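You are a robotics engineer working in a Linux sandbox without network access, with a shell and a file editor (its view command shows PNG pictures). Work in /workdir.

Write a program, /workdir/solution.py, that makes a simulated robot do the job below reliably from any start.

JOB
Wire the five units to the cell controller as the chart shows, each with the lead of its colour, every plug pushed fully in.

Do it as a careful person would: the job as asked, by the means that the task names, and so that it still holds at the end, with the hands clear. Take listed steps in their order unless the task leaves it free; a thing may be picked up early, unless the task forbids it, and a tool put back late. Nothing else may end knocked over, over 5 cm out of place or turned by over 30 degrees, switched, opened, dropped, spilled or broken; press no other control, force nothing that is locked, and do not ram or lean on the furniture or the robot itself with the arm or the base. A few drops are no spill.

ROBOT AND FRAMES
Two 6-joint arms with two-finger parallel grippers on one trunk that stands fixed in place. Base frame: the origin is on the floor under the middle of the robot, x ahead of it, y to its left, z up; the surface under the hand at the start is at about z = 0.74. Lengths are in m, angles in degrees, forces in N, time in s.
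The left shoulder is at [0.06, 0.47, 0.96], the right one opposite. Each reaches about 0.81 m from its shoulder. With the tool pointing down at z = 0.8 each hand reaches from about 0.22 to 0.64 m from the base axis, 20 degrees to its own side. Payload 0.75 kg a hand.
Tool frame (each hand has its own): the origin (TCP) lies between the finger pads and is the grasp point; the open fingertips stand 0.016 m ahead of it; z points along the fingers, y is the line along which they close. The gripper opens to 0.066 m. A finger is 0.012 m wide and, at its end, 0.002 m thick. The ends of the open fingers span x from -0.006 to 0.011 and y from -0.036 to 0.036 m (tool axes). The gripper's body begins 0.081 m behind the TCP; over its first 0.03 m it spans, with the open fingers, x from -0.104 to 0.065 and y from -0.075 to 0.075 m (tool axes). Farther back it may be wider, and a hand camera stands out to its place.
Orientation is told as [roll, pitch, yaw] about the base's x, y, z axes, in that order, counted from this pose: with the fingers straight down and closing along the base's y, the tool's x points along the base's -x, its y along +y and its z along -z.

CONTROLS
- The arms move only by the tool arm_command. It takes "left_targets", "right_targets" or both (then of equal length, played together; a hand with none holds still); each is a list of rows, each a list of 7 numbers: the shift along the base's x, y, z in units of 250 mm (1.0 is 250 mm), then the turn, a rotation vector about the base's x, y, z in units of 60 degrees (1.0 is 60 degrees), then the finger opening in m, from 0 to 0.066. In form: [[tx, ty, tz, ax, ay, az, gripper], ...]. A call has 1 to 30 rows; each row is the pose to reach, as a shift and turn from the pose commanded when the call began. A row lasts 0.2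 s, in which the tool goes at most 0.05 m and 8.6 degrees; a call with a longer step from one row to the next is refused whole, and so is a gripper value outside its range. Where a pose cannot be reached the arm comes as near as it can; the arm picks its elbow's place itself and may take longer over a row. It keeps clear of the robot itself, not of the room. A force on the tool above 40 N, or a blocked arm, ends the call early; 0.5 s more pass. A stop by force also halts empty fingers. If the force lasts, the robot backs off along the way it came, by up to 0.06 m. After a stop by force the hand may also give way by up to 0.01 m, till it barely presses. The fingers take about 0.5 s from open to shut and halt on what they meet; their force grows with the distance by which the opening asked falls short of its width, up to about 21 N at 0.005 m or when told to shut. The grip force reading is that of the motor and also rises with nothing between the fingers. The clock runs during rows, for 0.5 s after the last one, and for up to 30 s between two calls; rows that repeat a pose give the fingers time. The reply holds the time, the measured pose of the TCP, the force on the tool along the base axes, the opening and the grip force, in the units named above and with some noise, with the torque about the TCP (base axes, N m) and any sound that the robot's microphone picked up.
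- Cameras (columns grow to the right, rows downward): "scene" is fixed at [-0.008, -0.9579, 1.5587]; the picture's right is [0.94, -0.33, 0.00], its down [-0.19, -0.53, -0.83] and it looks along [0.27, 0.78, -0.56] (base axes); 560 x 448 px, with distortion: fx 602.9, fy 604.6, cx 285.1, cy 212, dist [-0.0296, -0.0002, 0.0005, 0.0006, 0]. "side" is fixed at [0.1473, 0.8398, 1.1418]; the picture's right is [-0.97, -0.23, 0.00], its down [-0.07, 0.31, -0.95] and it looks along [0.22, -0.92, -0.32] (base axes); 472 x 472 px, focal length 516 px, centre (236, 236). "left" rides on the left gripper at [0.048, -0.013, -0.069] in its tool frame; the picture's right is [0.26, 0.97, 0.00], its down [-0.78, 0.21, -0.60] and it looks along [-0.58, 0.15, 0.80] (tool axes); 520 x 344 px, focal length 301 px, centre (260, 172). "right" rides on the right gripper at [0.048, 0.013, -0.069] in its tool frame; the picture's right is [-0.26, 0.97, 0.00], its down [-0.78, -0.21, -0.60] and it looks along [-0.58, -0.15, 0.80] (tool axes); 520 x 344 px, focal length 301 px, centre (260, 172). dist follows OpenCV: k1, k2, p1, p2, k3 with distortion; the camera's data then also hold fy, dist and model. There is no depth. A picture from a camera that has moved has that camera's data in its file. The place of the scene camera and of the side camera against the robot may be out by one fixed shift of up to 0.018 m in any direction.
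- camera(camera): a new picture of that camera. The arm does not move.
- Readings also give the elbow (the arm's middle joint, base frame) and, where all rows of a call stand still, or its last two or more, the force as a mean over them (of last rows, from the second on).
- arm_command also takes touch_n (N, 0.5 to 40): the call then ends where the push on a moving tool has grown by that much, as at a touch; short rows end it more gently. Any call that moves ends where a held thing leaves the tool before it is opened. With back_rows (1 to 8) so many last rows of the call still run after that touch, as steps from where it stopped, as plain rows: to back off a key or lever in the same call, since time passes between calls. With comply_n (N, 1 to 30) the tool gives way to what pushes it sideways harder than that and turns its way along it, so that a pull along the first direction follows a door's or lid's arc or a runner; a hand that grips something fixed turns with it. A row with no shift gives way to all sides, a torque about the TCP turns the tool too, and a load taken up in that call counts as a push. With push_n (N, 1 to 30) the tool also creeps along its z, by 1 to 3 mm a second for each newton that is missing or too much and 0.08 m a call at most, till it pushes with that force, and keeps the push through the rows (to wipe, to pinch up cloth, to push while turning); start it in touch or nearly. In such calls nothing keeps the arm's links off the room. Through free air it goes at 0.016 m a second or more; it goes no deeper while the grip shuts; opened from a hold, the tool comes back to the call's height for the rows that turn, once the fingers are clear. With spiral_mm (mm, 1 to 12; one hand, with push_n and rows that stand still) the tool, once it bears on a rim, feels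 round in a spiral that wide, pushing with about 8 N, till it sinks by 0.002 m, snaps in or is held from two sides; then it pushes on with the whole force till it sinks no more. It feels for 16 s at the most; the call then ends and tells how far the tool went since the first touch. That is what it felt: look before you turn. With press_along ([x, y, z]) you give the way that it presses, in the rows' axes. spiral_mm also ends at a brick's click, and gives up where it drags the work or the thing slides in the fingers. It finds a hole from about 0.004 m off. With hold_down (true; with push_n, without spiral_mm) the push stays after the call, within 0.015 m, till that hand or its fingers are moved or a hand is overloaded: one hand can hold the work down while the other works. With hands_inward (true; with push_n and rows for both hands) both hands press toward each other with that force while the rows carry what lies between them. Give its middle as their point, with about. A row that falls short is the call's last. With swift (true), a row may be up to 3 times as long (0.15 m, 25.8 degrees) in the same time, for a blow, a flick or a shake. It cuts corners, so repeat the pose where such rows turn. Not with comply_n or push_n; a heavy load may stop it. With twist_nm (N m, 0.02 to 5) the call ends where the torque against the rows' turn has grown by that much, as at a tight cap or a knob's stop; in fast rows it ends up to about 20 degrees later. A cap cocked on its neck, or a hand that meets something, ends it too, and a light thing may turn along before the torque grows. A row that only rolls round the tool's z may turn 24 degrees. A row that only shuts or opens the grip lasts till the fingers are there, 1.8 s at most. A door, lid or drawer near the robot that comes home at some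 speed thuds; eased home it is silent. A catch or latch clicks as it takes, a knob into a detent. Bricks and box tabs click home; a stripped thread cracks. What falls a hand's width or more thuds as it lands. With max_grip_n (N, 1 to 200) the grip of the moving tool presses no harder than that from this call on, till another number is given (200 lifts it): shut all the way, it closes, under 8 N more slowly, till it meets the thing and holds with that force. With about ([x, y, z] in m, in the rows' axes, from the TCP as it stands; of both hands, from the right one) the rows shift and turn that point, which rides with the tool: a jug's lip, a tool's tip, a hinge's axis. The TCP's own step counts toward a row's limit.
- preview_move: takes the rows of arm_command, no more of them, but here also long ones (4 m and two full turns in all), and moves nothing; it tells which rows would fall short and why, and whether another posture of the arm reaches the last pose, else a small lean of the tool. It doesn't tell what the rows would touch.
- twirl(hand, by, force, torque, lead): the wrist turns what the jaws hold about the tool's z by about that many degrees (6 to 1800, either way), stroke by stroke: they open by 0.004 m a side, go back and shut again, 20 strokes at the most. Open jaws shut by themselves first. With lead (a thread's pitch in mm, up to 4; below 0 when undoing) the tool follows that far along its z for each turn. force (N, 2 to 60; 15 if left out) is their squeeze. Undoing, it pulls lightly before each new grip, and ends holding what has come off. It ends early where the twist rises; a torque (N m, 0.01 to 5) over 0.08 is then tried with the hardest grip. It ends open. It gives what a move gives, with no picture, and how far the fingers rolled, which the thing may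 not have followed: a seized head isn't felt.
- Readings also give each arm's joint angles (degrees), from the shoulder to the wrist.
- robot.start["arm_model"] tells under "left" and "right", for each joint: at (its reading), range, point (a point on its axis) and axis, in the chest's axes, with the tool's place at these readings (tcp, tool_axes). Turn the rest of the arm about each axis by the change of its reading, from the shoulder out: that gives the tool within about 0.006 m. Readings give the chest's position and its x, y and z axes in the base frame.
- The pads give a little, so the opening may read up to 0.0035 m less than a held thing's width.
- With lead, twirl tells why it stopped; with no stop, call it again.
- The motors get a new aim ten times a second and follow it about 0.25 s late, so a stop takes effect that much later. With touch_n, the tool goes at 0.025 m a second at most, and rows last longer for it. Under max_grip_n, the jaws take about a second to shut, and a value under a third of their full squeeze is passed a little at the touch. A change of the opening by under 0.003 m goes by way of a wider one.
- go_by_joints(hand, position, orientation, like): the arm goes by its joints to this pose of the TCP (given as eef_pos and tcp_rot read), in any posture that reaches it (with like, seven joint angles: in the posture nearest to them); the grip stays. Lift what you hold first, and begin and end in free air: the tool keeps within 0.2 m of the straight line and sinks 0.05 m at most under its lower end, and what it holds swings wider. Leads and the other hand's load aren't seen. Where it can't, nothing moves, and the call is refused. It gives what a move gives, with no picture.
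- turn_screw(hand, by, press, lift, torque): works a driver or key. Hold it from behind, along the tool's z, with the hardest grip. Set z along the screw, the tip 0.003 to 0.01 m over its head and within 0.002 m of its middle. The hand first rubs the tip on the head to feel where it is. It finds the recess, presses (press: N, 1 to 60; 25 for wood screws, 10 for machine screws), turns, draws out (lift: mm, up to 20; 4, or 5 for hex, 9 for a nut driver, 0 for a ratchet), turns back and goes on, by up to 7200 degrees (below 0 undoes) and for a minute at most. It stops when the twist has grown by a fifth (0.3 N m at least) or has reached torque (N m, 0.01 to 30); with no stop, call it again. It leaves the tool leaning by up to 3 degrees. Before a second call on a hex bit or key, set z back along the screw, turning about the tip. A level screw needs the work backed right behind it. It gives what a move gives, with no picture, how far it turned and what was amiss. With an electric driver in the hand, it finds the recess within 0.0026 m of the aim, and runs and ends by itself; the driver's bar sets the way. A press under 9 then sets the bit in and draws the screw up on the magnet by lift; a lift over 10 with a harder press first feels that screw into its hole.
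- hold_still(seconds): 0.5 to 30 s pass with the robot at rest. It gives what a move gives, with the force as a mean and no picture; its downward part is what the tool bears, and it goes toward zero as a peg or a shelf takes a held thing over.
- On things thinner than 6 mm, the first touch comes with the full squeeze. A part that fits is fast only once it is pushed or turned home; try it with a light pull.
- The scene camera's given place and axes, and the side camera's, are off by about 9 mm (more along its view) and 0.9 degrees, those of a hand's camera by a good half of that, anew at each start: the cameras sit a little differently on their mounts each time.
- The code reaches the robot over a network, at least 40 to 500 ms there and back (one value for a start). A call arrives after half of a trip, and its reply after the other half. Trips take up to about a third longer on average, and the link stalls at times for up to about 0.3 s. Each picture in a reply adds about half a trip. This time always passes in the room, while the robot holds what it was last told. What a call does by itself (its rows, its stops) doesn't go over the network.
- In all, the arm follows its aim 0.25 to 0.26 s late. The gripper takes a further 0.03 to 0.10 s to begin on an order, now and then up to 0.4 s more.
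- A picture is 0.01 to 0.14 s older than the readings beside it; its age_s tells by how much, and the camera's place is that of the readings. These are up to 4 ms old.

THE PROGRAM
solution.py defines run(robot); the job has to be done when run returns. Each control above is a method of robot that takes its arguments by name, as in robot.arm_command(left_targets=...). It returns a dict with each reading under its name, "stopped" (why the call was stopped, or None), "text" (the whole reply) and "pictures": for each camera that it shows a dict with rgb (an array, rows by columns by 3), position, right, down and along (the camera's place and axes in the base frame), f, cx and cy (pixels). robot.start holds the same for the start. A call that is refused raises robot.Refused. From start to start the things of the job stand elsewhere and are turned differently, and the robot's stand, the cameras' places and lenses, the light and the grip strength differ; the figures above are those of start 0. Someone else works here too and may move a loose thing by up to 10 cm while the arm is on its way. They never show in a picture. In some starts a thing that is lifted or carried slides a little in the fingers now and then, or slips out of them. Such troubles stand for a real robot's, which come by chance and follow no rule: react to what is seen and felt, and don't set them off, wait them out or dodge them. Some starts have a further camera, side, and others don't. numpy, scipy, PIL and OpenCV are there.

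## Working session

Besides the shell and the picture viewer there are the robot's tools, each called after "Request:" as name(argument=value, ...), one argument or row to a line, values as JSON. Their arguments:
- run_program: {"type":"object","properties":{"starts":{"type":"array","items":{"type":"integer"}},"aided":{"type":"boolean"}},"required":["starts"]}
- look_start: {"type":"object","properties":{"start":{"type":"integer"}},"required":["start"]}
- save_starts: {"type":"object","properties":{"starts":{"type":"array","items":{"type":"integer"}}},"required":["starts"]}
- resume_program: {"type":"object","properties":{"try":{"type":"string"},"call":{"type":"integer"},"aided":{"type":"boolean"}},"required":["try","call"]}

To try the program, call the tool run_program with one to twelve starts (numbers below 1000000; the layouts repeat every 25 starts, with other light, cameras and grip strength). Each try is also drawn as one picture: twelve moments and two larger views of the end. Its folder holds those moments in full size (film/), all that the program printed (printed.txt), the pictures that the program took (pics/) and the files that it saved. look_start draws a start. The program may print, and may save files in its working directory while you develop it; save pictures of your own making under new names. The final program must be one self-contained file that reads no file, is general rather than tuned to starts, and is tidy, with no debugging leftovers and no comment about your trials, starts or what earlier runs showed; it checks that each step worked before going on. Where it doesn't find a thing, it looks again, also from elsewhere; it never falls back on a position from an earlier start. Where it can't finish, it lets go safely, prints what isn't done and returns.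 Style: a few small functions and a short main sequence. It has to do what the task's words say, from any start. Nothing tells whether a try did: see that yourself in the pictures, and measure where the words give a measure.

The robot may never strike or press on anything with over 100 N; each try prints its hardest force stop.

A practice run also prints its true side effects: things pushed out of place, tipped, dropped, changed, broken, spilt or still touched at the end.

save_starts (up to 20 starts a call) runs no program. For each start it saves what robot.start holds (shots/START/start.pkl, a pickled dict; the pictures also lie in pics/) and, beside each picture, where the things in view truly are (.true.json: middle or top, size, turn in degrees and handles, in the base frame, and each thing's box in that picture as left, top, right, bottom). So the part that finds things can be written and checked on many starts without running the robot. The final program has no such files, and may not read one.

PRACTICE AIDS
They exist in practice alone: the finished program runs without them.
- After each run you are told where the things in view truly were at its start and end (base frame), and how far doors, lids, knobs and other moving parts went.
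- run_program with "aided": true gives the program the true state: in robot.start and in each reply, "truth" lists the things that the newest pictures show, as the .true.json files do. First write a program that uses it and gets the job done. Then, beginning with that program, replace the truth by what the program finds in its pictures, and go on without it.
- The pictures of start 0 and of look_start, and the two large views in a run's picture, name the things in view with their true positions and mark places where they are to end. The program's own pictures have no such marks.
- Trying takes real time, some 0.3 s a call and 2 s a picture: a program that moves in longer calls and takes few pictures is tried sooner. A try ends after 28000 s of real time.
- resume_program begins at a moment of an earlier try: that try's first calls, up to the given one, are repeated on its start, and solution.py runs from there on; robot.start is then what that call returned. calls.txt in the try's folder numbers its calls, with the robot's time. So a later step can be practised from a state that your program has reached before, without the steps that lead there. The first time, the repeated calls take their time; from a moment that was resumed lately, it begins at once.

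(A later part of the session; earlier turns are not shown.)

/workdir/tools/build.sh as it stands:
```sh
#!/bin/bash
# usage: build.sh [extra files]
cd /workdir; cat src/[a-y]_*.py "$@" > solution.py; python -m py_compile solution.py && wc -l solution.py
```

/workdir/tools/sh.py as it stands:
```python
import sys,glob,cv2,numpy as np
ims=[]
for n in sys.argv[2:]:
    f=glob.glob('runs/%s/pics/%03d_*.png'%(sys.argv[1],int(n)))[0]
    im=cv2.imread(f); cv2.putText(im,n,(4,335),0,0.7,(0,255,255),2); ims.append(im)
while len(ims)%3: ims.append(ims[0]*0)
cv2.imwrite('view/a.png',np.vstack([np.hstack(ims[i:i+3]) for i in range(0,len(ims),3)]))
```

View /workdir/view/a.png

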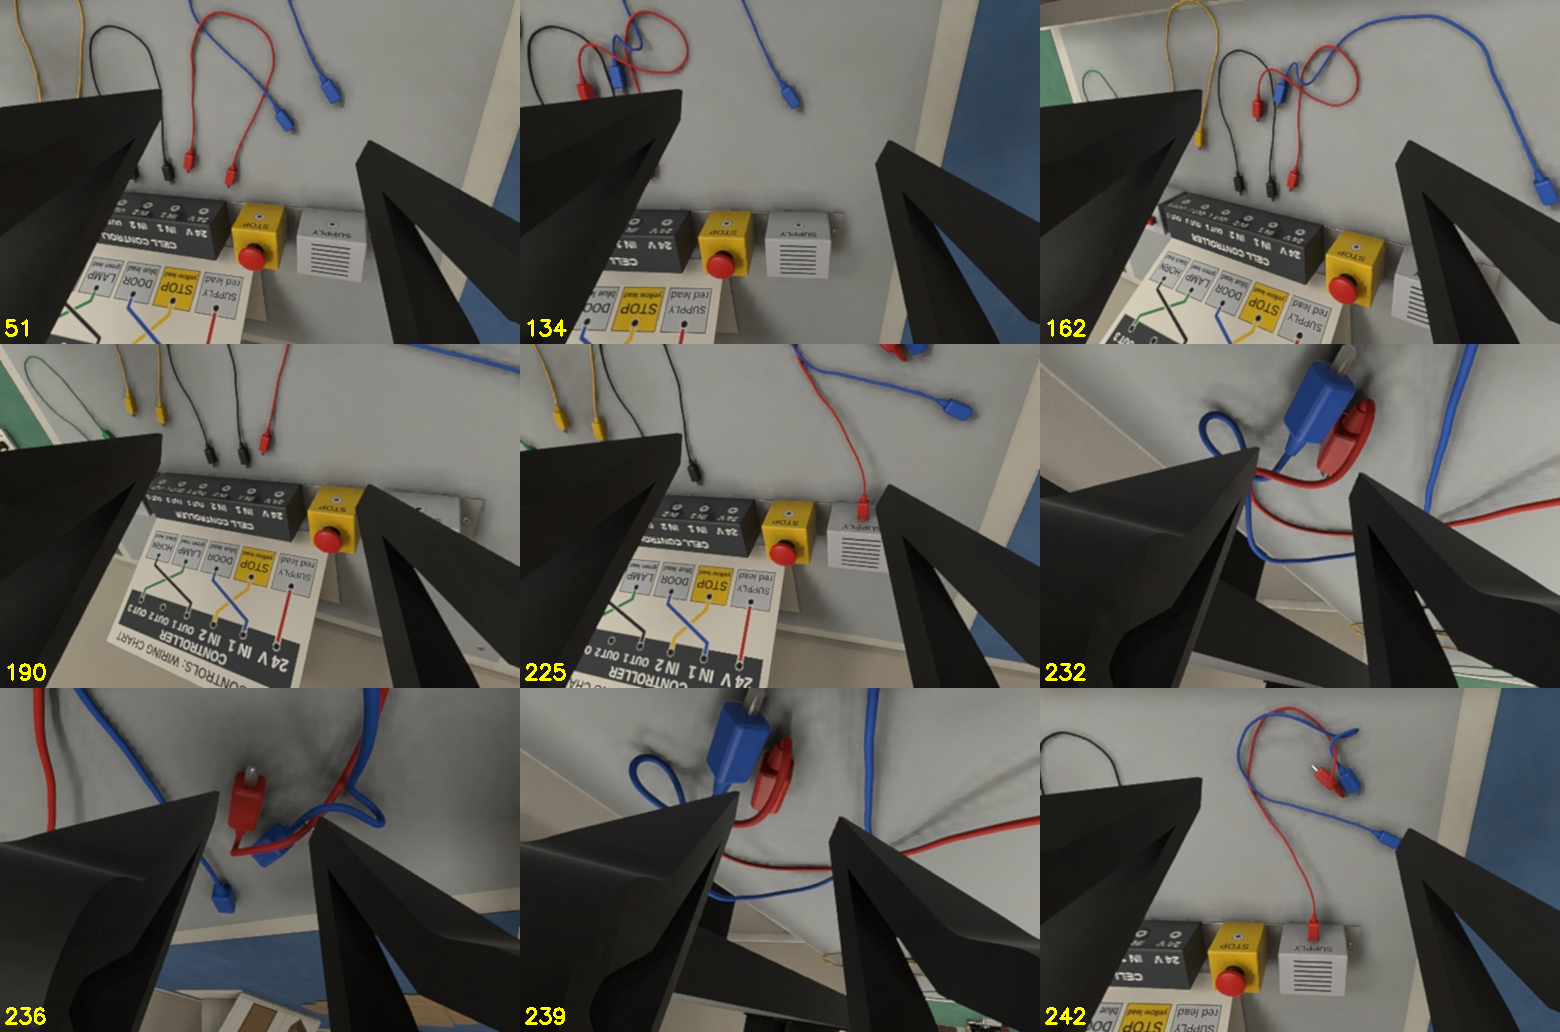

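```bash
cd /workdir && for r in 032_start322 032_start347 029_start297; do grep -h "TWIST\|== job\|== set_down" runs/$r/log.txt | head -8 | cut -c1-130; echo; done; grep -n "def crossings" -B62 -A32 src/c_plug.py | cut -d- -f2- | cut -c1-125
```

```text
TWIST -2.0 14 ['blue', 'red'] 1
== job SUPPLY 0.21442557626494804 loose red(-46 162 -20) red(-68 95 -21) yel(-137 -164 -18) yel(-118 -97 -17) gre(-33 -326 36) gre
== set_down t=84 call 54 left red [-143.6  191.6    7.5    0.     0.    35.8]
== job DOOR 0.15016507285307662 loose red(-140 185 47) red(-68 95 -21) yel(-117 -96 -15) yel(-136 -163 -16) gre(-33 -326 36) gre(-
== set_down t=121 call 77 left blue [-93.9 169.5   7.5   0.    0.   47.5]
== job SUPPLY 0.13404258439964462 loose red(-140 185 52) red(-68 95 -22) yel(-117 -95 -17) yel(-136 -162 -17) gre(-33 -326 36) gre
== set_down t=159 call 100 left red [-75.1 143.3   7.5   0.    0.   23. ]
== job IN 1 0.425 loose red(-68 95 -22) red(-75 143 23) yel(-117 -95 -17) yel(-136 -162 -17) gre(-33 -326 36) gre(-75 -270 36) blu

TWIST -2.0 14 ['blue', 'red'] 1
== job SUPPLY 0.21458383175057252 loose red(-46 162 -19) red(-69 95 -19) yel(-138 -164 -16) yel(-118 -96 -15) gre(-76 -270 37) gre
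== set_down t=88 call 55 left red [-152.9  184.5    7.5    0.     0.    36.7]
== job DOOR 0.14183423603958695 loose red(-152 176 45) red(-69 95 -22) yel(-137 -163 -16) yel(-118 -96 -15) gre(-32 -325 35) gre(-
== set_down t=127 call 78 left blue [-202.8   99.6    7.5    0.     0.     0.8]
== job SUPPLY 0.0492805833652398 loose red(-151 175 52) red(-70 96 -21) yel(-137 -163 -16) yel(-118 -96 -15) gre(-32 -325 35) gre(
== set_down t=165 call 101 left red [-185.2   37.4    7.5    0.     0.    -6.2]
== job IN 1 0.425 loose red(-70 96 -21) red(-185 37 -6) yel(-137 -163 -16) yel(-118 -96 -15) gre(-32 -325 35) gre(-76 -270 37) blu

TWIST -2.0 14 ['blue', 'red']
== job SUPPLY 0.2145552568201493 loose red(-46 162 -20) red(-69 95 -20) yel(-138 -164 -16) yel(-119 -96 -16) gre(-32 -326 32) gre(
== set_down t=86 call 54 left red [-142.2  193.5    7.5    0.     0.    31.4]
== job DOOR 0.15226715270011323 loose red(-143 187 45) red(-69 95 -20) yel(-138 -164 -16) yel(-119 -96 -16) gre(-32 -326 32) gre(-
== set_down t=126 call 77 left blue [-206.4  114.5    7.5    0.     0.   -14.7]
== job SUPPLY 0.07741093858639632 loose red(-143 187 51) red(-71 96 -23) yel(-138 -164 -16) yel(-119 -96 -16) gre(-32 -326 32) gre
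== set_down t=164 call 100 left red [-192.6   84.5    7.5    0.     0.   -22.3]
== job IN 1 0.425 loose red(-71 96 -23) red(-192 84 -22) yel(-138 -164 -16) yel(-119 -96 -16) gre(-32 -326 32) gre(-74 -270 31) bl

            plug, fit = fit_plug(view, colour, plug, TILTED_DOUBT)
            best = max(best, (plug, fit - (0.12 if dip else 0.05)), key=lambda item: item[1])
    return best


def leads_at(view, colour, plug, points):
    """How much another lead shows at each of these points of a plug's frame."""
    return sample(view.others(colour) * cv2.erode(view.clear, np.ones((7, 7))), view.pixels(apply(plug, points)))


def before_table(view, xs, zs):
    """Whether the camera sees points with these x and z against the open table, and not against the equipment."""
    eye = view.camera[:3, 3]
    return eye[0] + (xs - eye[0]) * eye[2] / (eye[2] - zs) < -0.003


def onto_lead(view, colour, spot):
    """A pose from follow_lead, moved sideways onto the lead as this view shows it."""
    points = block(np.linspace(-0.006, 0.006, 5), np.linspace(-0.012, 0.012, 25), [-0.005])
    shown = sample(view.likeness(colour) * view.clear, view.pixels(apply(spot, points)))
    return spot @ pose((0, shown @ points[:, 1] / (shown.sum() + 0.5), 0))


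def follow_lead(view, colour, plug, count):
    """Poses every 6 mm along a lying plug's lead, heading toward the plug, and how plainly it shows at each."""
    image = np.maximum(view.likeness(colour) * view.clear, 0.4 * np.maximum(view.covered(colour), 1 - view.clear))
    point, heading, frames, scores = apply(plug, (PLUG_REAR, 0, -0.003)), yaw_of(plug), [], []
    for index in range(count):
        turns = np.radians(np.arange(-40, 41, 5) if index else [0])
        ways = -np.c_[np.cos(heading + turns), np.sin(heading + turns), 0 * turns]
        along = sample(image, view.pixels(point + ways[:, None] * np.arange(0.004, 0.017, 0.002)[:, None])).mean(1)
        best = (along - 0.3 * turns ** 2).argmax()
        if along[best] < 0.3 or point[0] > -0.012:
            break
        point, heading = point + 0.006 * ways[best], heading + turns[best]
        frames.append(flat_pose(*point[:2], PLUG_HALF, heading))
        scores.append(along[best])
    return frames, scores


def lead_path(view, colour, plugs, other):
    """Points along a lying lead, and how much of its colour shows at each, by a measure blind to the other colour."""
    there, back = ([plug, *follow_lead(view, colour, plug, 39)[0]] for plug in plugs)
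    path = np.array([spot[:3, 3] for spot in there + back[::-1]]) - (0, 0, 0.003)
    path = np.linspace(path[:-1], path[1:], 5, endpoint=False, axis=1).reshape(-1, 3)
    if colour == "black":
        return path, np.full(len(path), OVER_BLACK)
    across = np.cross(gaussian_filter1d(path, 4, axis=0, order=1), (0, 0, 1))
    across = across[:, None] / (norm(across, axis=1)[:, None, None] + 1e-9) * np.linspace(-0.004, 0.004, 17)[:, None]
    blind = HUES.get(other, HUES[colour] + 90)
    weights = np.sin(np.radians(np.array([0, 120, 240]) - blind)) * np.sin(np.radians(HUES[colour] - blind))
    shown = sample(view.rgb @ np.float32(weights), view.pixels(path[:, None] + across)).max(1)
    return path, shown / np.maximum(median_filter(shown, 81, mode="nearest"), 0.01)


def unbroken(lead, other, index):
    """How well a lead keeps its colour all through its crossing with the other one at this index."""
    path, shown = lead
    stretches = label(KDTree(other[0]).query(path)[0] < 0.005)[0]
    return shown[stretches == stretches[index]].min()


150:def crossings(view, *leads):
    """Where two lying leads, each given as (colour, plugs), cross.

    With each place comes 1 or -1, by the way in which the upper lead passes over the lower, and how plain that is.
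    """
    one, other = (lead_path(view, *lead, mate[0]) for lead, mate in permutations(leads))
    for i, j in zip(*np.nonzero(norm(one[0][:-1, None] - other[0][:-1], axis=2) < 0.015)):
        (a, b), (c, d) = one[0][i:i + 2], other[0][j:j + 2]
        turn = np.cross(b - a, d - c)[2]
        shares = np.cross(c - a, [d - c, b - a])[:, 2] / (turn + 1e-15)
        if shares.min() >= 0 and shares.max() < 1:
            kept = unbroken(one, other, i), unbroken(other, one, j)
            yield a, np.sign(turn * (kept[0] - kept[1])), max(kept)


def end_for_end(plug):
    return plug @ flat_pose(PLUG_FRONT + PLUG_REAR, 0, 0, np.pi)


def right_way_round(view, colour, plug):
    """Whether a lying plug's lead leaves it at the rear, as far as the picture tells."""
    rear, front = (sum(follow_lead(view, colour, way, 6)[1]) for way in (plug, end_for_end(plug)))
    return front < rear + 1.4


def lying_plugs(view, colour, least):
    """The plugs of a colour that lie on the table in this view and score more than least, as (pose, score)."""
    signs = (np.maximum(2 * view.likeness(colour), 1.2 * view.covered(colour)) - 1) * view.clear
    xs, ys = np.arange(-0.4, 0.05, MM), np.arange(-0.56, 0.56, MM)
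    ground = view.matrix() @ np.array([[0, MM, xs[0]], [MM, 0, ys[0]], [0, 0, PLUG_HALF], [0, 0, 1]])
    plan = cv2.warpPerspective(signs, ground, (len(ys), len(xs)), flags=cv2.WARP_INVERSE_MAP | cv2.INTER_LINEAR)
    plan[~before_table(view, xs, PLUG_HALF)] = 0
    blobs = cv2.blur(plan, (11, 11)) - 0.7 * np.maximum(cv2.blur(plan, (61, 61)) + 0.3, 0)
```

```bash
cd /workdir && python tools/sh.py 037_start422 39 41 49 78 80 107 109 112 136
```

```text
(no output)
```

View /workdir/view/a.png

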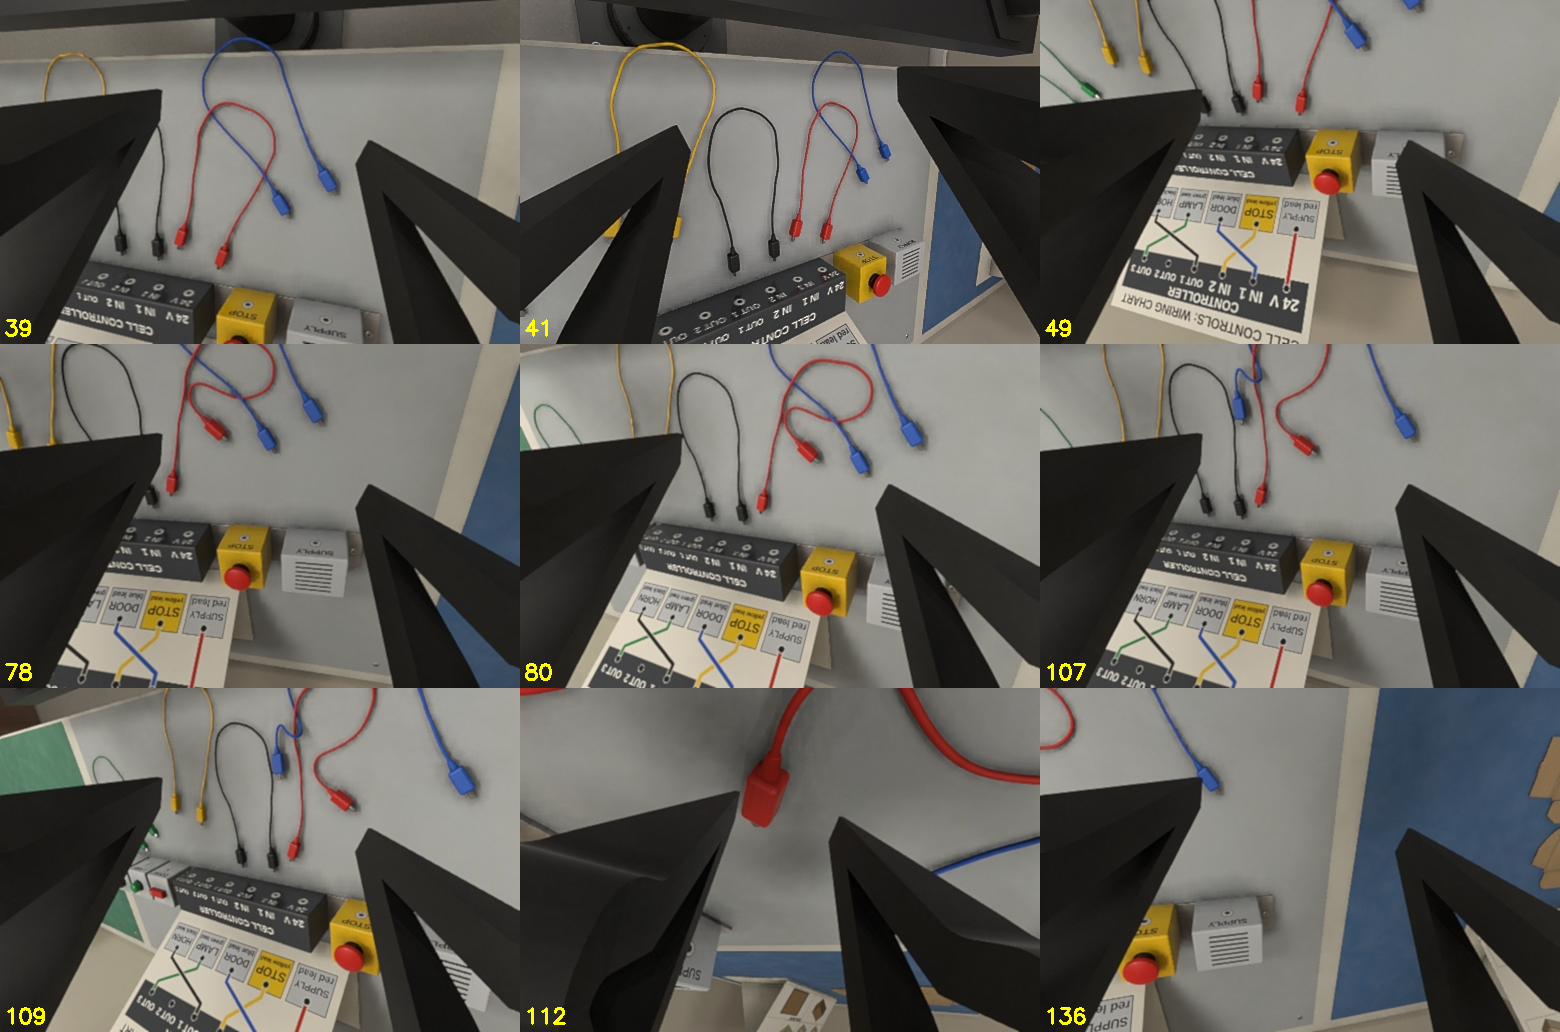

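```bash
cd /workdir && tools/build.sh dev/log.py
```

```text
1958 solution.py
```

Request:
run_program(
  starts=[447,472,497,435,436,453,458,437,443,449,459,446],
)

```text
start 447: the program ran to its end; ended at 1069 s after 776 calls; force stops 0; side effects: none; picture: runs/038_start447/film.png
truly, at the start (base frame, m): blue lead middle [0.278, 0.138, 0.743]; blue plug middle [0.369, 0.239, 0.747], turned -57.0 degrees; blue plug middle [0.407, 0.18, 0.747], turned -57.0 degrees; red lead middle [0.362, 0.101, 0.743]; red plug middle [0.498, 0.093, 0.747], turned -108.0 degrees; red plug middle [0.476, 0.027, 0.747], turned -108.0 degrees; black lead middle [0.369, -0.056, 0.743]; black plug middle [0.5, -0.016, 0.747], turned -88.0 degrees; black plug middle [0.502, -0.086, 0.747], turned -88.0 degrees; yellow lead middle [0.29, -0.164, 0.743]; yellow plug middle [0.426, -0.166, 0.747], turned -106.0 degrees; yellow plug middle [0.407, -0.233, 0.747], turned -106.0 degrees; green lead middle [0.386, -0.447, 0.743]; green plug middle [0.47, -0.339, 0.747], turned -53.0 degrees; green plug middle [0.512, -0.395, 0.747], turned -53.0 degrees
truly, at the end (base frame, m): blue lead middle [0.43, -0.135, 0.759]; blue plug middle [0.531, 0.005, 0.782], turned 92.0 degrees; blue plug middle [0.53, -0.27, 0.781], turned -89.0 degrees; red lead middle [0.412, 0.183, 0.763]; red plug middle [0.527, 0.249, 0.781], turned -86.0 degrees; red plug middle [0.53, 0.055, 0.781], turned -90.0 degrees; black lead middle [0.426, -0.256, 0.758]; black plug middle [0.531, -0.095, 0.782], turned -90.0 degrees; black plug middle [0.53, -0.42, 0.781], turned -90.0 degrees; yellow lead middle [0.404, 0.05, 0.756]; yellow plug middle [0.53, 0.145, 0.781], turned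 -90.0 degrees; yellow plug middle [0.53, -0.045, 0.781], turned -90.0 degrees; green lead middle [0.403, -0.264, 0.753]; green plug middle [0.53, -0.195, 0.781], turned -91.0 degrees; green plug middle [0.53, -0.345, 0.781], turned -90.0 degrees
truly, parts that move: brown mailer right inner wall turns from 90 (shut) to 0 (open) degrees: 0 at the start, 0 to 0 on the way, 0 at the end
[34] TWIST -2.0 15 ['blue', 'red'] 1
[526] A step failed: the blue plug is not where it was
[544] A step failed: another lead lay across the blue plug
[554] A step failed: the blue plug is not where it was
[562] A step failed: the blue lead is out of reach
[576] A step failed: the blue plug was out of reach
[596] SOUND pop
[612] CHECKED 0 ['24 V', 'IN 1', 'DOOR'] {'24 V': 10.0, 'SUPPLY': 6.4, 'OUT 3': 8.7, 'LAMP': 9.3, 'OUT 1': 8.0, 'STOP': 9.4, 'IN 2': 9.0, 'HORN': 9.8}
[697] A step failed: the red plug was out of reach
[775] CHECKED 0 [] {'24 V': 9.9, 'SUPPLY': 7.3, 'OUT 3': 8.9, 'LAMP': 9.4, 'OUT 1': 8.0, 'STOP': 9.2, 'IN 2': 9.2, 'HORN': 10.0, 'IN 1': 10.0, 'DOOR': 9.5}
[775] Not done: no plug is fully in at SUPPLY
sim s 1069 calls 776 real s 1430 cpu 88

start 472: the program ran to its end; ended at 919 s after 587 calls; force stops 0; side effects: none; picture: runs/038_start472/film.png
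truly, at the start (base frame, m): blue lead middle [0.278, 0.138, 0.743]; blue plug middle [0.369, 0.239, 0.747], turned -57.0 degrees; blue plug middle [0.407, 0.18, 0.747], turned -57.0 degrees; red lead middle [0.362, 0.101, 0.743]; red plug middle [0.498, 0.093, 0.747], turned -108.0 degrees; red plug middle [0.476, 0.027, 0.747], turned -108.0 degrees; black lead middle [0.369, -0.056, 0.743]; black plug middle [0.5, -0.017, 0.747], turned -88.0 degrees; black plug middle [0.502, -0.087, 0.747], turned -88.0 degrees; yellow lead middle [0.29, -0.164, 0.743]; yellow plug middle [0.426, -0.166, 0.747], turned -106.0 degrees; yellow plug middle [0.407, -0.233, 0.747], turned -106.0 degrees; green lead middle [0.386, -0.447, 0.743]; green plug middle [0.47, -0.34, 0.747], turned -53.0 degrees; green plug middle [0.512, -0.396, 0.747], turned -53.0 degrees
truly, at the end (base frame, m): blue lead middle [0.448, -0.139, 0.776]; blue plug middle [0.53, 0.006, 0.782], turned 88.0 degrees; blue plug middle [0.53, -0.27, 0.781], turned 36.0 degrees; red lead middle [0.448, 0.141, 0.762]; red plug middle [0.531, 0.055, 0.782], turned 90.0 degrees; red plug middle [0.531, 0.25, 0.782], turned -90.0 degrees; black lead middle [0.426, -0.258, 0.758]; black plug middle [0.531, -0.095, 0.782], turned -90.0 degrees; black plug middle [0.53, -0.42, 0.781], turned -89.0 degrees; yellow lead middle [0.406, 0.038, 0.755]; yellow plug middle [0.53, 0.145, 0.782], turned -91.0 degrees; yellow plug middle [0.53, -0.045, 0.781], turned -90.0 degrees; green lead middle [0.403, -0.264, 0.753]; green plug middle [0.53, -0.195, 0.781], turned -90.0 degrees; green plug middle [0.53, -0.345, 0.781], turned -90.0 degrees
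truly, parts that move: brown mailer right inner wall turns from 90 (shut) to 0 (open) degrees: 0 at the start, 0 to 0 on the way, 0 at the end
[34] TWIST -2.0 15 ['blue', 'red'] 1
[586] CHECKED 0 [] {'SUPPLY': 10.0, '24 V': 10.0, 'OUT 3': 8.9, 'LAMP': 9.5, 'OUT 1': 9.7, 'IN 2': 9.0, 'STOP': 9.2, 'HORN': 10.0, 'IN 1': 9.8, 'DOOR': 9.6}
sim s 918 calls 587 real s 1239 cpu 68

start 497: the program ran to its end; ended at 893 s after 588 calls; force stops 0; side effects: none; picture: runs/038_start497/film.png
truly, at the start (base frame, m): blue lead middle [0.278, 0.138, 0.743]; blue plug middle [0.369, 0.239, 0.747], turned -57.0 degrees; blue plug middle [0.407, 0.18, 0.747], turned -57.0 degrees; red lead middle [0.362, 0.101, 0.743]; red plug middle [0.498, 0.093, 0.747], turned -108.0 degrees; red plug middle [0.476, 0.027, 0.747], turned -108.0 degrees; black lead middle [0.369, -0.056, 0.743]; black plug middle [0.5, -0.017, 0.747], turned -88.0 degrees; black plug middle [0.502, -0.087, 0.747], turned -88.0 degrees; yellow lead middle [0.29, -0.164, 0.743]; yellow plug middle [0.426, -0.166, 0.747], turned -106.0 degrees; yellow plug middle [0.407, -0.233, 0.747], turned -106.0 degrees; green lead middle [0.386, -0.447, 0.743]; green plug middle [0.47, -0.34, 0.747], turned -53.0 degrees; green plug middle [0.512, -0.396, 0.747], turned -53.0 degrees; wiring chart middle [0.749, -0.083, 0.873], turned -88.0 degrees
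truly, at the end (base frame, m): blue lead middle [0.415, -0.128, 0.757]; blue plug middle [0.531, 0.005, 0.782], turned -90.0 degrees; blue plug middle [0.53, -0.27, 0.781], turned -90.0 degrees; red lead middle [0.421, 0.156, 0.761]; red plug middle [0.53, 0.25, 0.781], turned 90.0 degrees; red plug middle [0.531, 0.055, 0.781], turned -90.0 degrees; black lead middle [0.426, -0.257, 0.759]; black plug middle [0.531, -0.095, 0.782], turned -90.0 degrees; black plug middle [0.53, -0.42, 0.781], turned -89.0 degrees; yellow lead middle [0.405, 0.059, 0.755]; yellow plug middle [0.53, 0.145, 0.781], turned -90.0 degrees; yellow plug middle [0.53, -0.045, 0.781], turned -90.0 degrees; green lead middle [0.403, -0.265, 0.753]; green plug middle [0.53, -0.195, 0.781], turned -89.0 degrees; green plug middle [0.53, -0.345, 0.781], turned -89.0 degrees
truly, parts that move: brown mailer right inner wall turns from 90 (shut) to 0 (open) degrees: 0 at the start, 0 to 0 on the way, 0 at the end
[32] TWIST -2.0 14 ['blue', 'red'] 1
[587] CHECKED 0 [] {'SUPPLY': 10.0, '24 V': 9.8, 'OUT 3': 8.7, 'LAMP': 9.0, 'OUT 1': 9.7, 'STOP': 8.8, 'IN 2': 8.8, 'HORN': 10.0, 'IN 1': 9.9, 'DOOR': 9.4}
sim s 893 calls 588 real s 1131 cpu 63

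start 435: the program ran to its end; ended at 867 s after 547 calls; force stops 0; side effects: none; picture: runs/038_start435/film.png
truly, at the start (base frame, m): blue lead middle [0.278, 0.19, 0.744]; blue plug middle [0.355, 0.307, 0.747], turned -51.0 degrees; blue plug middle [0.401, 0.242, 0.748], turned -42.0 degrees; red lead middle [0.357, 0.128, 0.743]; red plug middle [0.489, 0.166, 0.747], turned -89.0 degrees; red plug middle [0.489, 0.096, 0.747], turned -89.0 degrees; black lead middle [0.364, -0.001, 0.743]; black plug middle [0.5, 0.008, 0.747], turned -101.0 degrees; black plug middle [0.486, -0.061, 0.747], turned -101.0 degrees; yellow lead middle [0.378, -0.167, 0.746]; yellow plug middle [0.512, -0.182, 0.747], turned -113.0 degrees; yellow plug middle [0.485, -0.246, 0.747], turned -113.0 degrees; green lead middle [0.286, -0.257, 0.743]; green plug middle [0.42, -0.232, 0.747], turned -94.0 degrees; green plug middle [0.415, -0.301, 0.747], turned -94.0 degrees
truly, at the end (base frame, m): blue lead middle [0.415, -0.075, 0.758]; blue plug middle [0.53, 0.055, 0.781], turned -91.0 degrees; blue plug middle [0.53, -0.22, 0.781], turned -89.0 degrees; red lead middle [0.405, 0.196, 0.756]; red plug middle [0.531, 0.3, 0.781], turned -90.0 degrees; red plug middle [0.531, 0.105, 0.781], turned -90.0 degrees; black lead middle [0.426, -0.207, 0.759]; black plug middle [0.53, -0.045, 0.782], turned -91.0 degrees; black plug middle [0.53, -0.37, 0.781], turned -90.0 degrees; yellow lead middle [0.407, 0.09, 0.758]; yellow plug middle [0.53, 0.195, 0.781], turned -90.0 degrees; yellow plug middle [0.53, 0.005, 0.781], turned -90.0 degrees; green lead middle [0.403, -0.233, 0.754]; green plug middle [0.53, -0.145, 0.781], turned -89.0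 degrees; green plug middle [0.53, -0.295, 0.781], turned -89.0 degrees
truly, parts that move: brown mailer right inner wall turns from 90 (shut) to 0 (open) degrees: 0 at the start, 0 to 0 on the way, 0 at the end
[44] TWIST 0.0 19 ['blue', 'red'] 2
[50] TWIST None 22 ['yellow', 'green'] 1
[81] TWIST 0.0 31 ['blue', 'red'] 2
[546] CHECKED 0 [] {'24 V': 10.0, 'SUPPLY': 9.9, 'OUT 1': 9.7, 'IN 2': 10.0, 'STOP': 8.8, 'LAMP': 10.0, 'OUT 3': 8.7, 'HORN': 10.0, 'IN 1': 9.8, 'DOOR': 10.0}
sim s 866 calls 547 real s 1102 cpu 65

start 436: the program ran to its end; ended at 769 s after 562 calls; force stops 0; side effects: none; picture: runs/038_start436/film.png
truly, at the start (base frame, m): blue lead middle [0.301, 0.22, 0.743]; blue plug middle [0.436, 0.199, 0.747], turned -114.0 degrees; blue plug middle [0.407, 0.135, 0.747], turned -114.0 degrees; red lead middle [0.379, 0.127, 0.743]; red plug middle [0.515, 0.136, 0.747], turned -101.0 degrees; red plug middle [0.502, 0.067, 0.747], turned -101.0 degrees; black lead middle [0.332, -0.12, 0.743]; black plug middle [0.461, -0.075, 0.747], turned -86.0 degrees; black plug middle [0.466, -0.145, 0.747], turned -86.0 degrees; yellow lead middle [0.379, -0.26, 0.743]; yellow plug middle [0.515, -0.251, 0.747], turned -101.0 degrees; yellow plug middle [0.501, -0.319, 0.747], turned -101.0 degrees; green lead middle [0.309, -0.401, 0.743]; green plug middle [0.436, -0.351, 0.747], turned -84.0 degrees; green plug middle [0.444, -0.421, 0.747], turned -84.0 degrees
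truly, at the end (base frame, m): blue lead middle [0.415, -0.18, 0.758]; blue plug middle [0.53, -0.044, 0.782], turned -93.0 degrees; blue plug middle [0.53, -0.32, 0.781], turned -90.0 degrees; red lead middle [0.405, 0.097, 0.756]; red plug middle [0.531, 0.2, 0.781], turned -90.0 degrees; red plug middle [0.53, 0.006, 0.781], turned -92.0 degrees; black lead middle [0.425, -0.306, 0.759]; black plug middle [0.531, -0.145, 0.782], turned -90.0 degrees; black plug middle [0.53, -0.47, 0.781], turned -90.0 degrees; yellow lead middle [0.405, -0.008, 0.755]; yellow plug middle [0.53, 0.095, 0.781], turned -91.0 degrees; yellow plug middle [0.53, -0.095, 0.781], turned -90.0 degrees; green lead middle [0.403, -0.33, 0.754]; green plug middle [0.53, -0.245, 0.781], turned -90.0 degrees; green plug middle [0.53, -0.395, 0.781], turned -89.0 degrees
truly, parts that move: brown mailer right inner wall turns from 90 (shut) to 0 (open) degrees: 0 at the start, 0 to 0 on the way, 0 at the end
[33] TWIST -1.0 15 ['blue', 'red'] 1
[561] CHECKED 0 [] {'24 V': 9.8, 'SUPPLY': 10.0, 'OUT 1': 10.0, 'IN 2': 9.5, 'STOP': 10.0, 'LAMP': 9.5, 'OUT 3': 9.0, 'HORN': 10.0, 'IN 1': 9.6, 'DOOR': 9.4}
sim s 769 calls 562 real s 1038 cpu 62

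start 453: the program ran to its end; ended at 772 s after 559 calls; force stops 1, the hardest at 40 N; side effects: none; picture: runs/038_start453/film.png
truly, at the start (base frame, m): blue lead middle [0.31, 0.21, 0.744]; blue plug middle [0.429, 0.275, 0.747], turned -76.0 degrees; blue plug middle [0.446, 0.208, 0.747], turned -78.0 degrees; red lead middle [0.336, 0.151, 0.743]; red plug middle [0.468, 0.116, 0.747], turned -120.0 degrees; red plug middle [0.432, 0.055, 0.747], turned -119.0 degrees; black lead middle [0.385, -0.117, 0.744]; black plug middle [0.499, -0.047, 0.747], turned -71.0 degrees; black plug middle [0.521, -0.113, 0.747], turned -71.0 degrees; yellow lead middle [0.275, -0.107, 0.742]; yellow plug middle [0.406, -0.07, 0.747], turned -89.0 degrees; yellow plug middle [0.407, -0.14, 0.747], turned -89.0 degrees; green lead middle [0.338, -0.448, 0.743]; green plug middle [0.422, -0.34, 0.747], turned -53.0 degrees; green plug middle [0.464, -0.397, 0.747], turned -53.0 degrees; wiring chart middle [0.76, 0.036, 0.873], turned -82.0 degrees
truly, at the end (base frame, m): blue lead middle [0.415, -0.127, 0.757]; blue plug middle [0.53, 0.005, 0.781], turned -90.0 degrees; blue plug middle [0.53, -0.27, 0.781], turned -89.0 degrees; red lead middle [0.405, 0.146, 0.756]; red plug middle [0.53, 0.25, 0.781], turned -90.0 degrees; red plug middle [0.53, 0.055, 0.781], turned -90.0 degrees; black lead middle [0.425, -0.256, 0.759]; black plug middle [0.531, -0.095, 0.782], turned -89.0 degrees; black plug middle [0.53, -0.42, 0.781], turned -90.0 degrees; yellow lead middle [0.405, 0.057, 0.755]; yellow plug middle [0.53, 0.145, 0.782], turned -90.0 degrees; yellow plug middle [0.53, -0.045, 0.781], turned -89.0 degrees; green lead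 middle [0.403, -0.264, 0.754]; green plug middle [0.53, -0.195, 0.781], turned -89.0 degrees; green plug middle [0.53, -0.345, 0.781], turned -90.0 degrees
truly, parts that move: brown mailer right inner wall turns from 90 (shut) to 0 (open) degrees: 0 at the start, 0 to 0 on the way, 0 at the end
[116] STOP stopped in row 3 (left hand): the force on the tool passed its limit at 40 N (the readings are from after the stop); the commanded pose is now the measured one
[228] A step failed: the yellow plug could not be gripped
[266] A step failed: the yellow plug hangs nose down
[391] A step failed: the yellow plug could not be gripped
[536] CHECKED 0 [] {'24 V': 9.6, 'SUPPLY': 9.4, 'OUT 3': 8.4, 'LAMP': 9.5, 'STOP': 10.0, 'OUT 1': 9.7, 'HORN': 10.0, 'IN 2': 9.1, 'IN 1': 9.7, 'DOOR': 9.3}
[558] CHECKED 0 [] {'24 V': 9.7, 'SUPPLY': 9.1, 'OUT 3': 9.1, 'LAMP': 9.5, 'STOP': 8.9, 'OUT 1': 9.5, 'HORN': 10.0, 'IN 2': 8.9, 'IN 1': 9.6, 'DOOR': 9.5}
sim s 772 calls 559 real s 1009 cpu 61

start 458: the program ran to its end; ended at 868 s after 611 calls; force stops 1, the hardest at 40 N; side effects: none; picture: runs/038_start458/film.png
truly, at the start (base frame, m): blue lead middle [0.312, 0.369, 0.743]; blue plug middle [0.447, 0.351, 0.747], turned -113.0 degrees; blue plug middle [0.42, 0.286, 0.747], turned -113.0 degrees; red lead middle [0.298, 0.202, 0.743]; red plug middle [0.431, 0.232, 0.747], turned -92.0 degrees; red plug middle [0.429, 0.162, 0.747], turned -92.0 degrees; black lead middle [0.374, 0.095, 0.743]; black plug middle [0.517, 0.108, 0.747], turned -120.0 degrees; black plug middle [0.482, 0.047, 0.747], turned -120.0 degrees; yellow lead middle [0.377, -0.085, 0.743]; yellow plug middle [0.489, -0.009, 0.747], turned -70.0 degrees; yellow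 plug middle [0.513, -0.074, 0.747], turned -71.0 degrees; green lead middle [0.361, -0.205, 0.743]; green plug middle [0.496, -0.184, 0.747], turned -96.0 degrees; green plug middle [0.488, -0.254, 0.747], turned -96.0 degrees
truly, at the end (base frame, m): blue lead middle [0.415, -0.025, 0.757]; blue plug middle [0.53, 0.105, 0.781], turned -90.0 degrees; blue plug middle [0.53, -0.17, 0.781], turned -90.0 degrees; red lead middle [0.405, 0.246, 0.756]; red plug middle [0.53, 0.35, 0.781], turned -90.0 degrees; red plug middle [0.53, 0.155, 0.781], turned -90.0 degrees; black lead middle [0.428, -0.165, 0.758]; black plug middle [0.531, 0.005, 0.782], turned -89.0 degrees; black plug middle [0.531, -0.32, 0.782], turned -90.0 degrees; yellow lead middle [0.405, 0.154, 0.755]; yellow plug middle [0.53, 0.245, 0.781], turned -90.0 degrees; yellow plug middle [0.53, 0.055, 0.781], turned -90.0 degrees; green lead middle [0.405, -0.178, 0.753]; green plug middle [0.53, -0.095, 0.781], turned -89.0 degrees; green plug middle [0.53, -0.245, 0.781], turned -89.0 degrees
truly, parts that move: brown mailer right inner wall turns from 90 (shut) to 0 (open) degrees: 0 at the start, 0 to 0 on the way, 0 at the end
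[40] TWIST None 18 ['yellow', 'green'] 1
[75] TWIST 2.0 29 ['yellow', 'green'] 1
[567] STOP stopped in row 3 (left hand): the force on the tool passed its limit at 40 N (the readings are from after the stop); the commanded pose is now the measured one
[610] CHECKED 0 [] {'LAMP': 9.5, 'OUT 3': 9.1, 'HORN': 10.0, '24 V': 9.9, 'SUPPLY': 9.8, 'STOP': 8.8, 'IN 2': 9.3, 'OUT 1': 9.6, 'IN 1': 9.6, 'DOOR': 9.4}
sim s 868 calls 611 real s 1087 cpu 71

start 437: the program ran to its end; ended at 901 s after 607 calls; force stops 0; side effects: none; picture: runs/038_start437/film.png
truly, at the start (base frame, m): blue lead middle [0.338, 0.42, 0.743]; blue plug middle [0.474, 0.421, 0.747], turned -105.0 degrees; blue plug middle [0.457, 0.353, 0.747], turned -105.0 degrees; red lead middle [0.304, 0.102, 0.743]; red plug middle [0.418, 0.176, 0.747], turned -72.0 degrees; red plug middle [0.44, 0.11, 0.747], turned -72.0 degrees; black lead middle [0.326, -0.015, 0.743]; black plug middle [0.447, 0.048, 0.747], turned -77.0 degrees; black plug middle [0.461, -0.019, 0.747], turned -81.0 degrees; yellow lead middle [0.305, -0.106, 0.743]; yellow plug middle [0.441, -0.118, 0.747], turned -107.0 degrees; yellow plug middle [0.418, -0.183, 0.747], turned -110.0 degrees; green lead middle [0.294, -0.26, 0.743]; green plug middle [0.427, -0.287, 0.747], turned -116.0 degrees; green plug middle [0.396, -0.35, 0.747], turned -116.0 degrees
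truly, at the end (base frame, m): blue lead middle [0.365, -0.026, 0.757]; blue plug middle [0.481, 0.105, 0.782], turned -90.0 degrees; blue plug middle [0.48, -0.17, 0.781], turned -89.0 degrees; red lead middle [0.355, 0.256, 0.756]; red plug middle [0.48, 0.35, 0.781], turned -90.0 degrees; red plug middle [0.48, 0.155, 0.781], turned -90.0 degrees; black lead middle [0.376, -0.158, 0.759]; black plug middle [0.481, 0.005, 0.782], turned -90.0 degrees; black plug middle [0.481, -0.32, 0.782], turned -89.0 degrees; yellow lead middle [0.357, 0.155, 0.755]; yellow plug middle [0.48, 0.245, 0.781], turned -90.0 degrees; yellow plug middle [0.48, 0.055, 0.781], turned -90.0 degrees; green lead middle [0.353, -0.164, 0.753]; green plug middle [0.48, -0.095, 0.781], turned -89.0 degrees; green plug middle [0.48, -0.245, 0.781], turned -90.0 degrees
truly, parts that move: brown mailer right inner wall turns from 90 (shut) to 0 (open) degrees: 0 at the start, 0 to 0 on the way, 0 at the end
[40] TWIST 2.0 18 ['black', 'yellow'] 1
[606] CHECKED 0 [] {'SUPPLY': 9.6, '24 V': 9.8, 'OUT 3': 9.2, 'LAMP': 9.5, 'OUT 1': 10.0, 'IN 2': 9.9, 'STOP': 9.0, 'HORN': 10.0, 'IN 1': 10.0, 'DOOR': 9.2}
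sim s 901 calls 607 real s 1125 cpu 62

start 443: the program ran to its end; ended at 972 s after 653 calls; force stops 0; side effects: none; picture: runs/038_start443/film.png
truly, at the start (base frame, m): blue lead middle [0.331, 0.255, 0.743]; blue plug middle [0.439, 0.339, 0.747], turned -70.0 degrees; blue plug middle [0.465, 0.272, 0.747], turned -64.0 degrees; red lead middle [0.33, 0.203, 0.743]; red plug middle [0.465, 0.182, 0.747], turned -114.0 degrees; red plug middle [0.436, 0.118, 0.747], turned -114.0 degrees; black lead middle [0.335, -0.034, 0.743]; black plug middle [0.436, 0.057, 0.747], turned -63.0 degrees; black plug middle [0.468, -0.006, 0.747], turned -61.0 degrees; yellow lead middle [0.272, -0.106, 0.743]; yellow plug middle [0.39, -0.037, 0.747], turned -75.0 degrees; yellow plug middle [0.409, -0.105, 0.747], turned -75.0 degrees; green lead middle [0.311, -0.368, 0.743]; green plug middle [0.422, -0.288, 0.747], turned -69.0 degrees; green plug middle [0.447, -0.354, 0.747], turned -69.0 degrees; wiring chart middle [0.71, 0.155, 0.873], turned -101.0 degrees
truly, at the end (base frame, m): blue lead middle [0.365, -0.024, 0.758]; blue plug middle [0.481, 0.105, 0.782], turned -90.0 degrees; blue plug middle [0.48, -0.17, 0.781], turned -90.0 degrees; red lead middle [0.355, 0.252, 0.757]; red plug middle [0.48, 0.35, 0.782], turned -90.0 degrees; red plug middle [0.48, 0.155, 0.781], turned -90.0 degrees; black lead middle [0.376, -0.156, 0.759]; black plug middle [0.481, 0.005, 0.782], turned -90.0 degrees; black plug middle [0.481, -0.32, 0.782], turned -90.0 degrees; yellow lead middle [0.355, 0.156, 0.756]; yellow plug middle [0.48, 0.245, 0.782], turned -91.0 degrees; yellow plug middle [0.48, 0.056, 0.781], turned -91.0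 degrees; green lead middle [0.353, -0.168, 0.754]; green plug middle [0.48, -0.095, 0.781], turned -89.0 degrees; green plug middle [0.48, -0.245, 0.781], turned -90.0 degrees
[34] TWIST -2.0 15 ['blue', 'red'] 1
[38] TWIST -1.0 17 ['black', 'yellow'] 1
[652] CHECKED 0 [] {'SUPPLY': 10.0, '24 V': 9.8, 'STOP': 8.9, 'OUT 3': 9.2, 'LAMP': 9.4, 'OUT 1': 10.0, 'IN 2': 9.8, 'HORN': 10.0, 'IN 1': 9.9, 'DOOR': 9.1}
sim s 972 calls 653 real s 1280 cpu 66

start 449: the program ran to its end; ended at 979 s after 595 calls; force stops 0; side effects: none; picture: runs/038_start449/film.png
truly, at the start (base frame, m): blue lead middle [0.268, 0.22, 0.743]; blue plug middle [0.346, 0.33, 0.748], turned -44.0 degrees; blue plug middle [0.392, 0.277, 0.747], turned -52.0 degrees; red lead middle [0.309, 0.235, 0.743]; red plug middle [0.443, 0.211, 0.747], turned -116.0 degrees; red plug middle [0.413, 0.147, 0.747], turned -113.0 degrees; black lead middle [0.369, -0.017, 0.743]; black plug middle [0.492, 0.039, 0.747], turned -85.0 degrees; black plug middle [0.504, -0.031, 0.747], turned -81.0 degrees; yellow lead middle [0.316, -0.042, 0.744]; yellow plug middle [0.447, -0.08, 0.747], turned -120.0 degrees; yellow plug middle [0.411, -0.14, 0.747], turned -119.0 degrees; green lead middle [0.385, -0.17, 0.743]; green plug middle [0.517, -0.201, 0.747], turned -119.0 degrees; green plug middle [0.485, -0.264, 0.747], turned -119.0 degrees
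truly, at the end (base frame, m): blue lead middle [0.414, -0.027, 0.758]; blue plug middle [0.53, 0.105, 0.781], turned -91.0 degrees; blue plug middle [0.53, -0.17, 0.781], turned -90.0 degrees; red lead middle [0.405, 0.259, 0.756]; red plug middle [0.53, 0.35, 0.781], turned -90.0 degrees; red plug middle [0.531, 0.155, 0.782], turned -90.0 degrees; black lead middle [0.427, -0.16, 0.759]; black plug middle [0.531, 0.005, 0.782], turned -89.0 degrees; black plug middle [0.531, -0.32, 0.782], turned -89.0 degrees; yellow lead middle [0.405, 0.142, 0.756]; yellow plug middle [0.531, 0.245, 0.781], turned -90.0 degrees; yellow plug middle [0.53, 0.055, 0.781], turned -91.0 degrees; green lead middle [0.403, -0.18, 0.754]; green plug middle [0.53, -0.095, 0.781], turned -89.0 degrees; green plug middle [0.53, -0.245, 0.781], turned -89.0 degrees
truly, parts that move: brown mailer right inner wall turns from 90 (shut) to 0 (open) degrees: 0 at the start, 0 to 0 on the way, 0 at the end
[40] TWIST -2.0 18 ['blue', 'red'] 1
[46] TWIST 1.0 21 ['yellow', 'green'] 1
[594] CHECKED 0 [] {'SUPPLY': 9.5, '24 V': 10.0, 'LAMP': 9.8, 'OUT 3': 9.6, 'HORN': 10.0, 'OUT 1': 10.0, 'IN 2': 9.4, 'STOP': 8.9, 'IN 1': 9.5, 'DOOR': 9.2}
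sim s 978 calls 595 real s 1191 cpu 66

start 459: the program ran to its end; ended at 917 s after 569 calls; force stops 0; side effects: none; picture: runs/038_start459/film.png
truly, at the start (base frame, m): blue lead middle [0.293, 0.323, 0.743]; blue plug middle [0.397, 0.413, 0.747], turned -65.0 degrees; blue plug middle [0.426, 0.349, 0.747], turned -66.0 degrees; red lead middle [0.288, 0.249, 0.743]; red plug middle [0.423, 0.231, 0.747], turned -111.0 degrees; red plug middle [0.397, 0.166, 0.747], turned -112.0 degrees; black lead middle [0.276, 0.002, 0.744]; black plug middle [0.381, 0.09, 0.747], turned -66.0 degrees; black plug middle [0.409, 0.025, 0.748], turned -64.0 degrees; yellow lead middle [0.278, -0.025, 0.743]; yellow plug middle [0.42, -0.021, 0.747], turned -104.0 degrees; yellow plug middle [0.39, -0.087, 0.747], turned -98.0 degrees; green lead middle [0.284, -0.167, 0.743]; green plug middle [0.42, -0.176, 0.747], turned -109.0 degrees; green plug middle [0.397, -0.242, 0.747], turned -109.0 degrees; wiring chart middle [0.717, 0.11, 0.873], turned -96.0 degrees
truly, at the end (base frame, m): blue lead middle [0.365, 0.021, 0.758]; blue plug middle [0.48, 0.155, 0.781], turned -159.0 degrees; blue plug middle [0.48, -0.12, 0.781], turned -89.0 degrees; red lead middle [0.355, 0.309, 0.756]; red plug middle [0.48, 0.4, 0.781], turned -91.0 degrees; red plug middle [0.48, 0.205, 0.781], turned -90.0 degrees; black lead middle [0.376, -0.109, 0.759]; black plug middle [0.481, 0.055, 0.782], turned -90.0 degrees; black plug middle [0.481, -0.27, 0.782], turned -90.0 degrees; yellow lead middle [0.355, 0.192, 0.755]; yellow plug middle [0.48, 0.295, 0.781], turned -90.0 degrees; yellow plug middle [0.48, 0.105, 0.781], turned -90.0 degrees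; green lead middle [0.354, -0.118, 0.753]; green plug middle [0.48, -0.045, 0.781], turned -89.0 degrees; green plug middle [0.48, -0.195, 0.781], turned -89.0 degrees
[32] TWIST -2.0 14 ['blue', 'red'] 1
[547] CHECKED 0 [] {'SUPPLY': 9.3, '24 V': 9.9, 'OUT 3': 9.0, 'LAMP': 9.5, 'HORN': 10.0, 'OUT 1': 10.0, 'IN 2': 9.1, 'STOP': 8.6, 'IN 1': 9.7, 'DOOR': 9.5}
[568] CHECKED 0 [] {'SUPPLY': 9.4, '24 V': 9.9, 'OUT 3': 8.9, 'LAMP': 9.7, 'HORN': 10.0, 'OUT 1': 10.0, 'IN 2': 9.6, 'STOP': 9.2, 'IN 1': 9.9, 'DOOR': 9.6}
sim s 916 calls 569 real s 1117 cpu 60

start 446: the program ran to its end; ended at 1079 s after 705 calls; force stops 0; side effects: none; picture: runs/038_start446/film.png
truly, at the start (base frame, m): blue lead middle [0.344, 0.194, 0.743]; blue plug middle [0.443, 0.288, 0.747], turned -61.0 degrees; blue plug middle [0.476, 0.226, 0.747], turned -61.0 degrees; red lead middle [0.27, 0.022, 0.743]; red plug middle [0.396, 0.059, 0.747], turned -89.0 degrees; red plug middle [0.407, -0.008, 0.747], turned -93.0 degrees; black lead middle [0.366, -0.001, 0.743]; black plug middle [0.502, 0.013, 0.747], turned -99.0 degrees; black plug middle [0.49, -0.056, 0.747], turned -98.0 degrees; yellow lead middle [0.339, -0.199, 0.743]; yellow plug middle [0.459, -0.133, 0.747], turned -76.0 degrees; yellow plug middle [0.476, -0.201, 0.747], turned -76.0 degrees; green lead middle [0.264, -0.234, 0.743]; green plug middle [0.387, -0.291, 0.748], turned -128.0 degrees; green plug middle [0.344, -0.346, 0.747], turned -128.0 degrees; wiring chart middle [0.752, 0.026, 0.873], turned -96.0 degrees
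truly, at the end (base frame, m): blue lead middle [0.415, -0.076, 0.757]; blue plug middle [0.53, 0.055, 0.781], turned -90.0 degrees; blue plug middle [0.53, -0.22, 0.781], turned -90.0 degrees; red lead middle [0.434, 0.192, 0.758]; red plug middle [0.53, 0.105, 0.781], turned -91.0 degrees; red plug middle [0.531, 0.3, 0.781], turned -90.0 degrees; black lead middle [0.426, -0.206, 0.759]; black plug middle [0.53, -0.045, 0.782], turned -92.0 degrees; black plug middle [0.531, -0.37, 0.782], turned -90.0 degrees; yellow lead middle [0.405, 0.107, 0.756]; yellow plug middle [0.531, 0.195, 0.781], turned -90.0 degrees; yellow plug middle [0.531, 0.005, 0.782], turned -90.0 degrees; green lead middle [0.403, -0.212, 0.754]; green plug middle [0.53, -0.145, 0.781], turned -89.0 degrees; green plug middle [0.53, -0.295, 0.781], turned -89.0 degrees
truly, parts that move: brown mailer right inner wall turns from 90 (shut) to 0 (open) degrees: 0 at the start, 0 to 0 on the way, 0 at the end
[34] TWIST 1.0 15 ['red', 'black'] 1
[55] A step failed: the red plug could not be gripped
[169] A step failed: the red plug could not be gripped
[662] A step failed: the blue plug did not go into DOOR
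[704] CHECKED 0 [] {'SUPPLY': 10.0, '24 V': 9.5, 'STOP': 9.3, 'OUT 3': 9.4, 'LAMP': 9.7, 'OUT 1': 9.1, 'IN 2': 9.5, 'HORN': 10.0, 'IN 1': 9.6, 'DOOR': 9.7}
sim s 1079 calls 705 real s 1340 cpu 68
```

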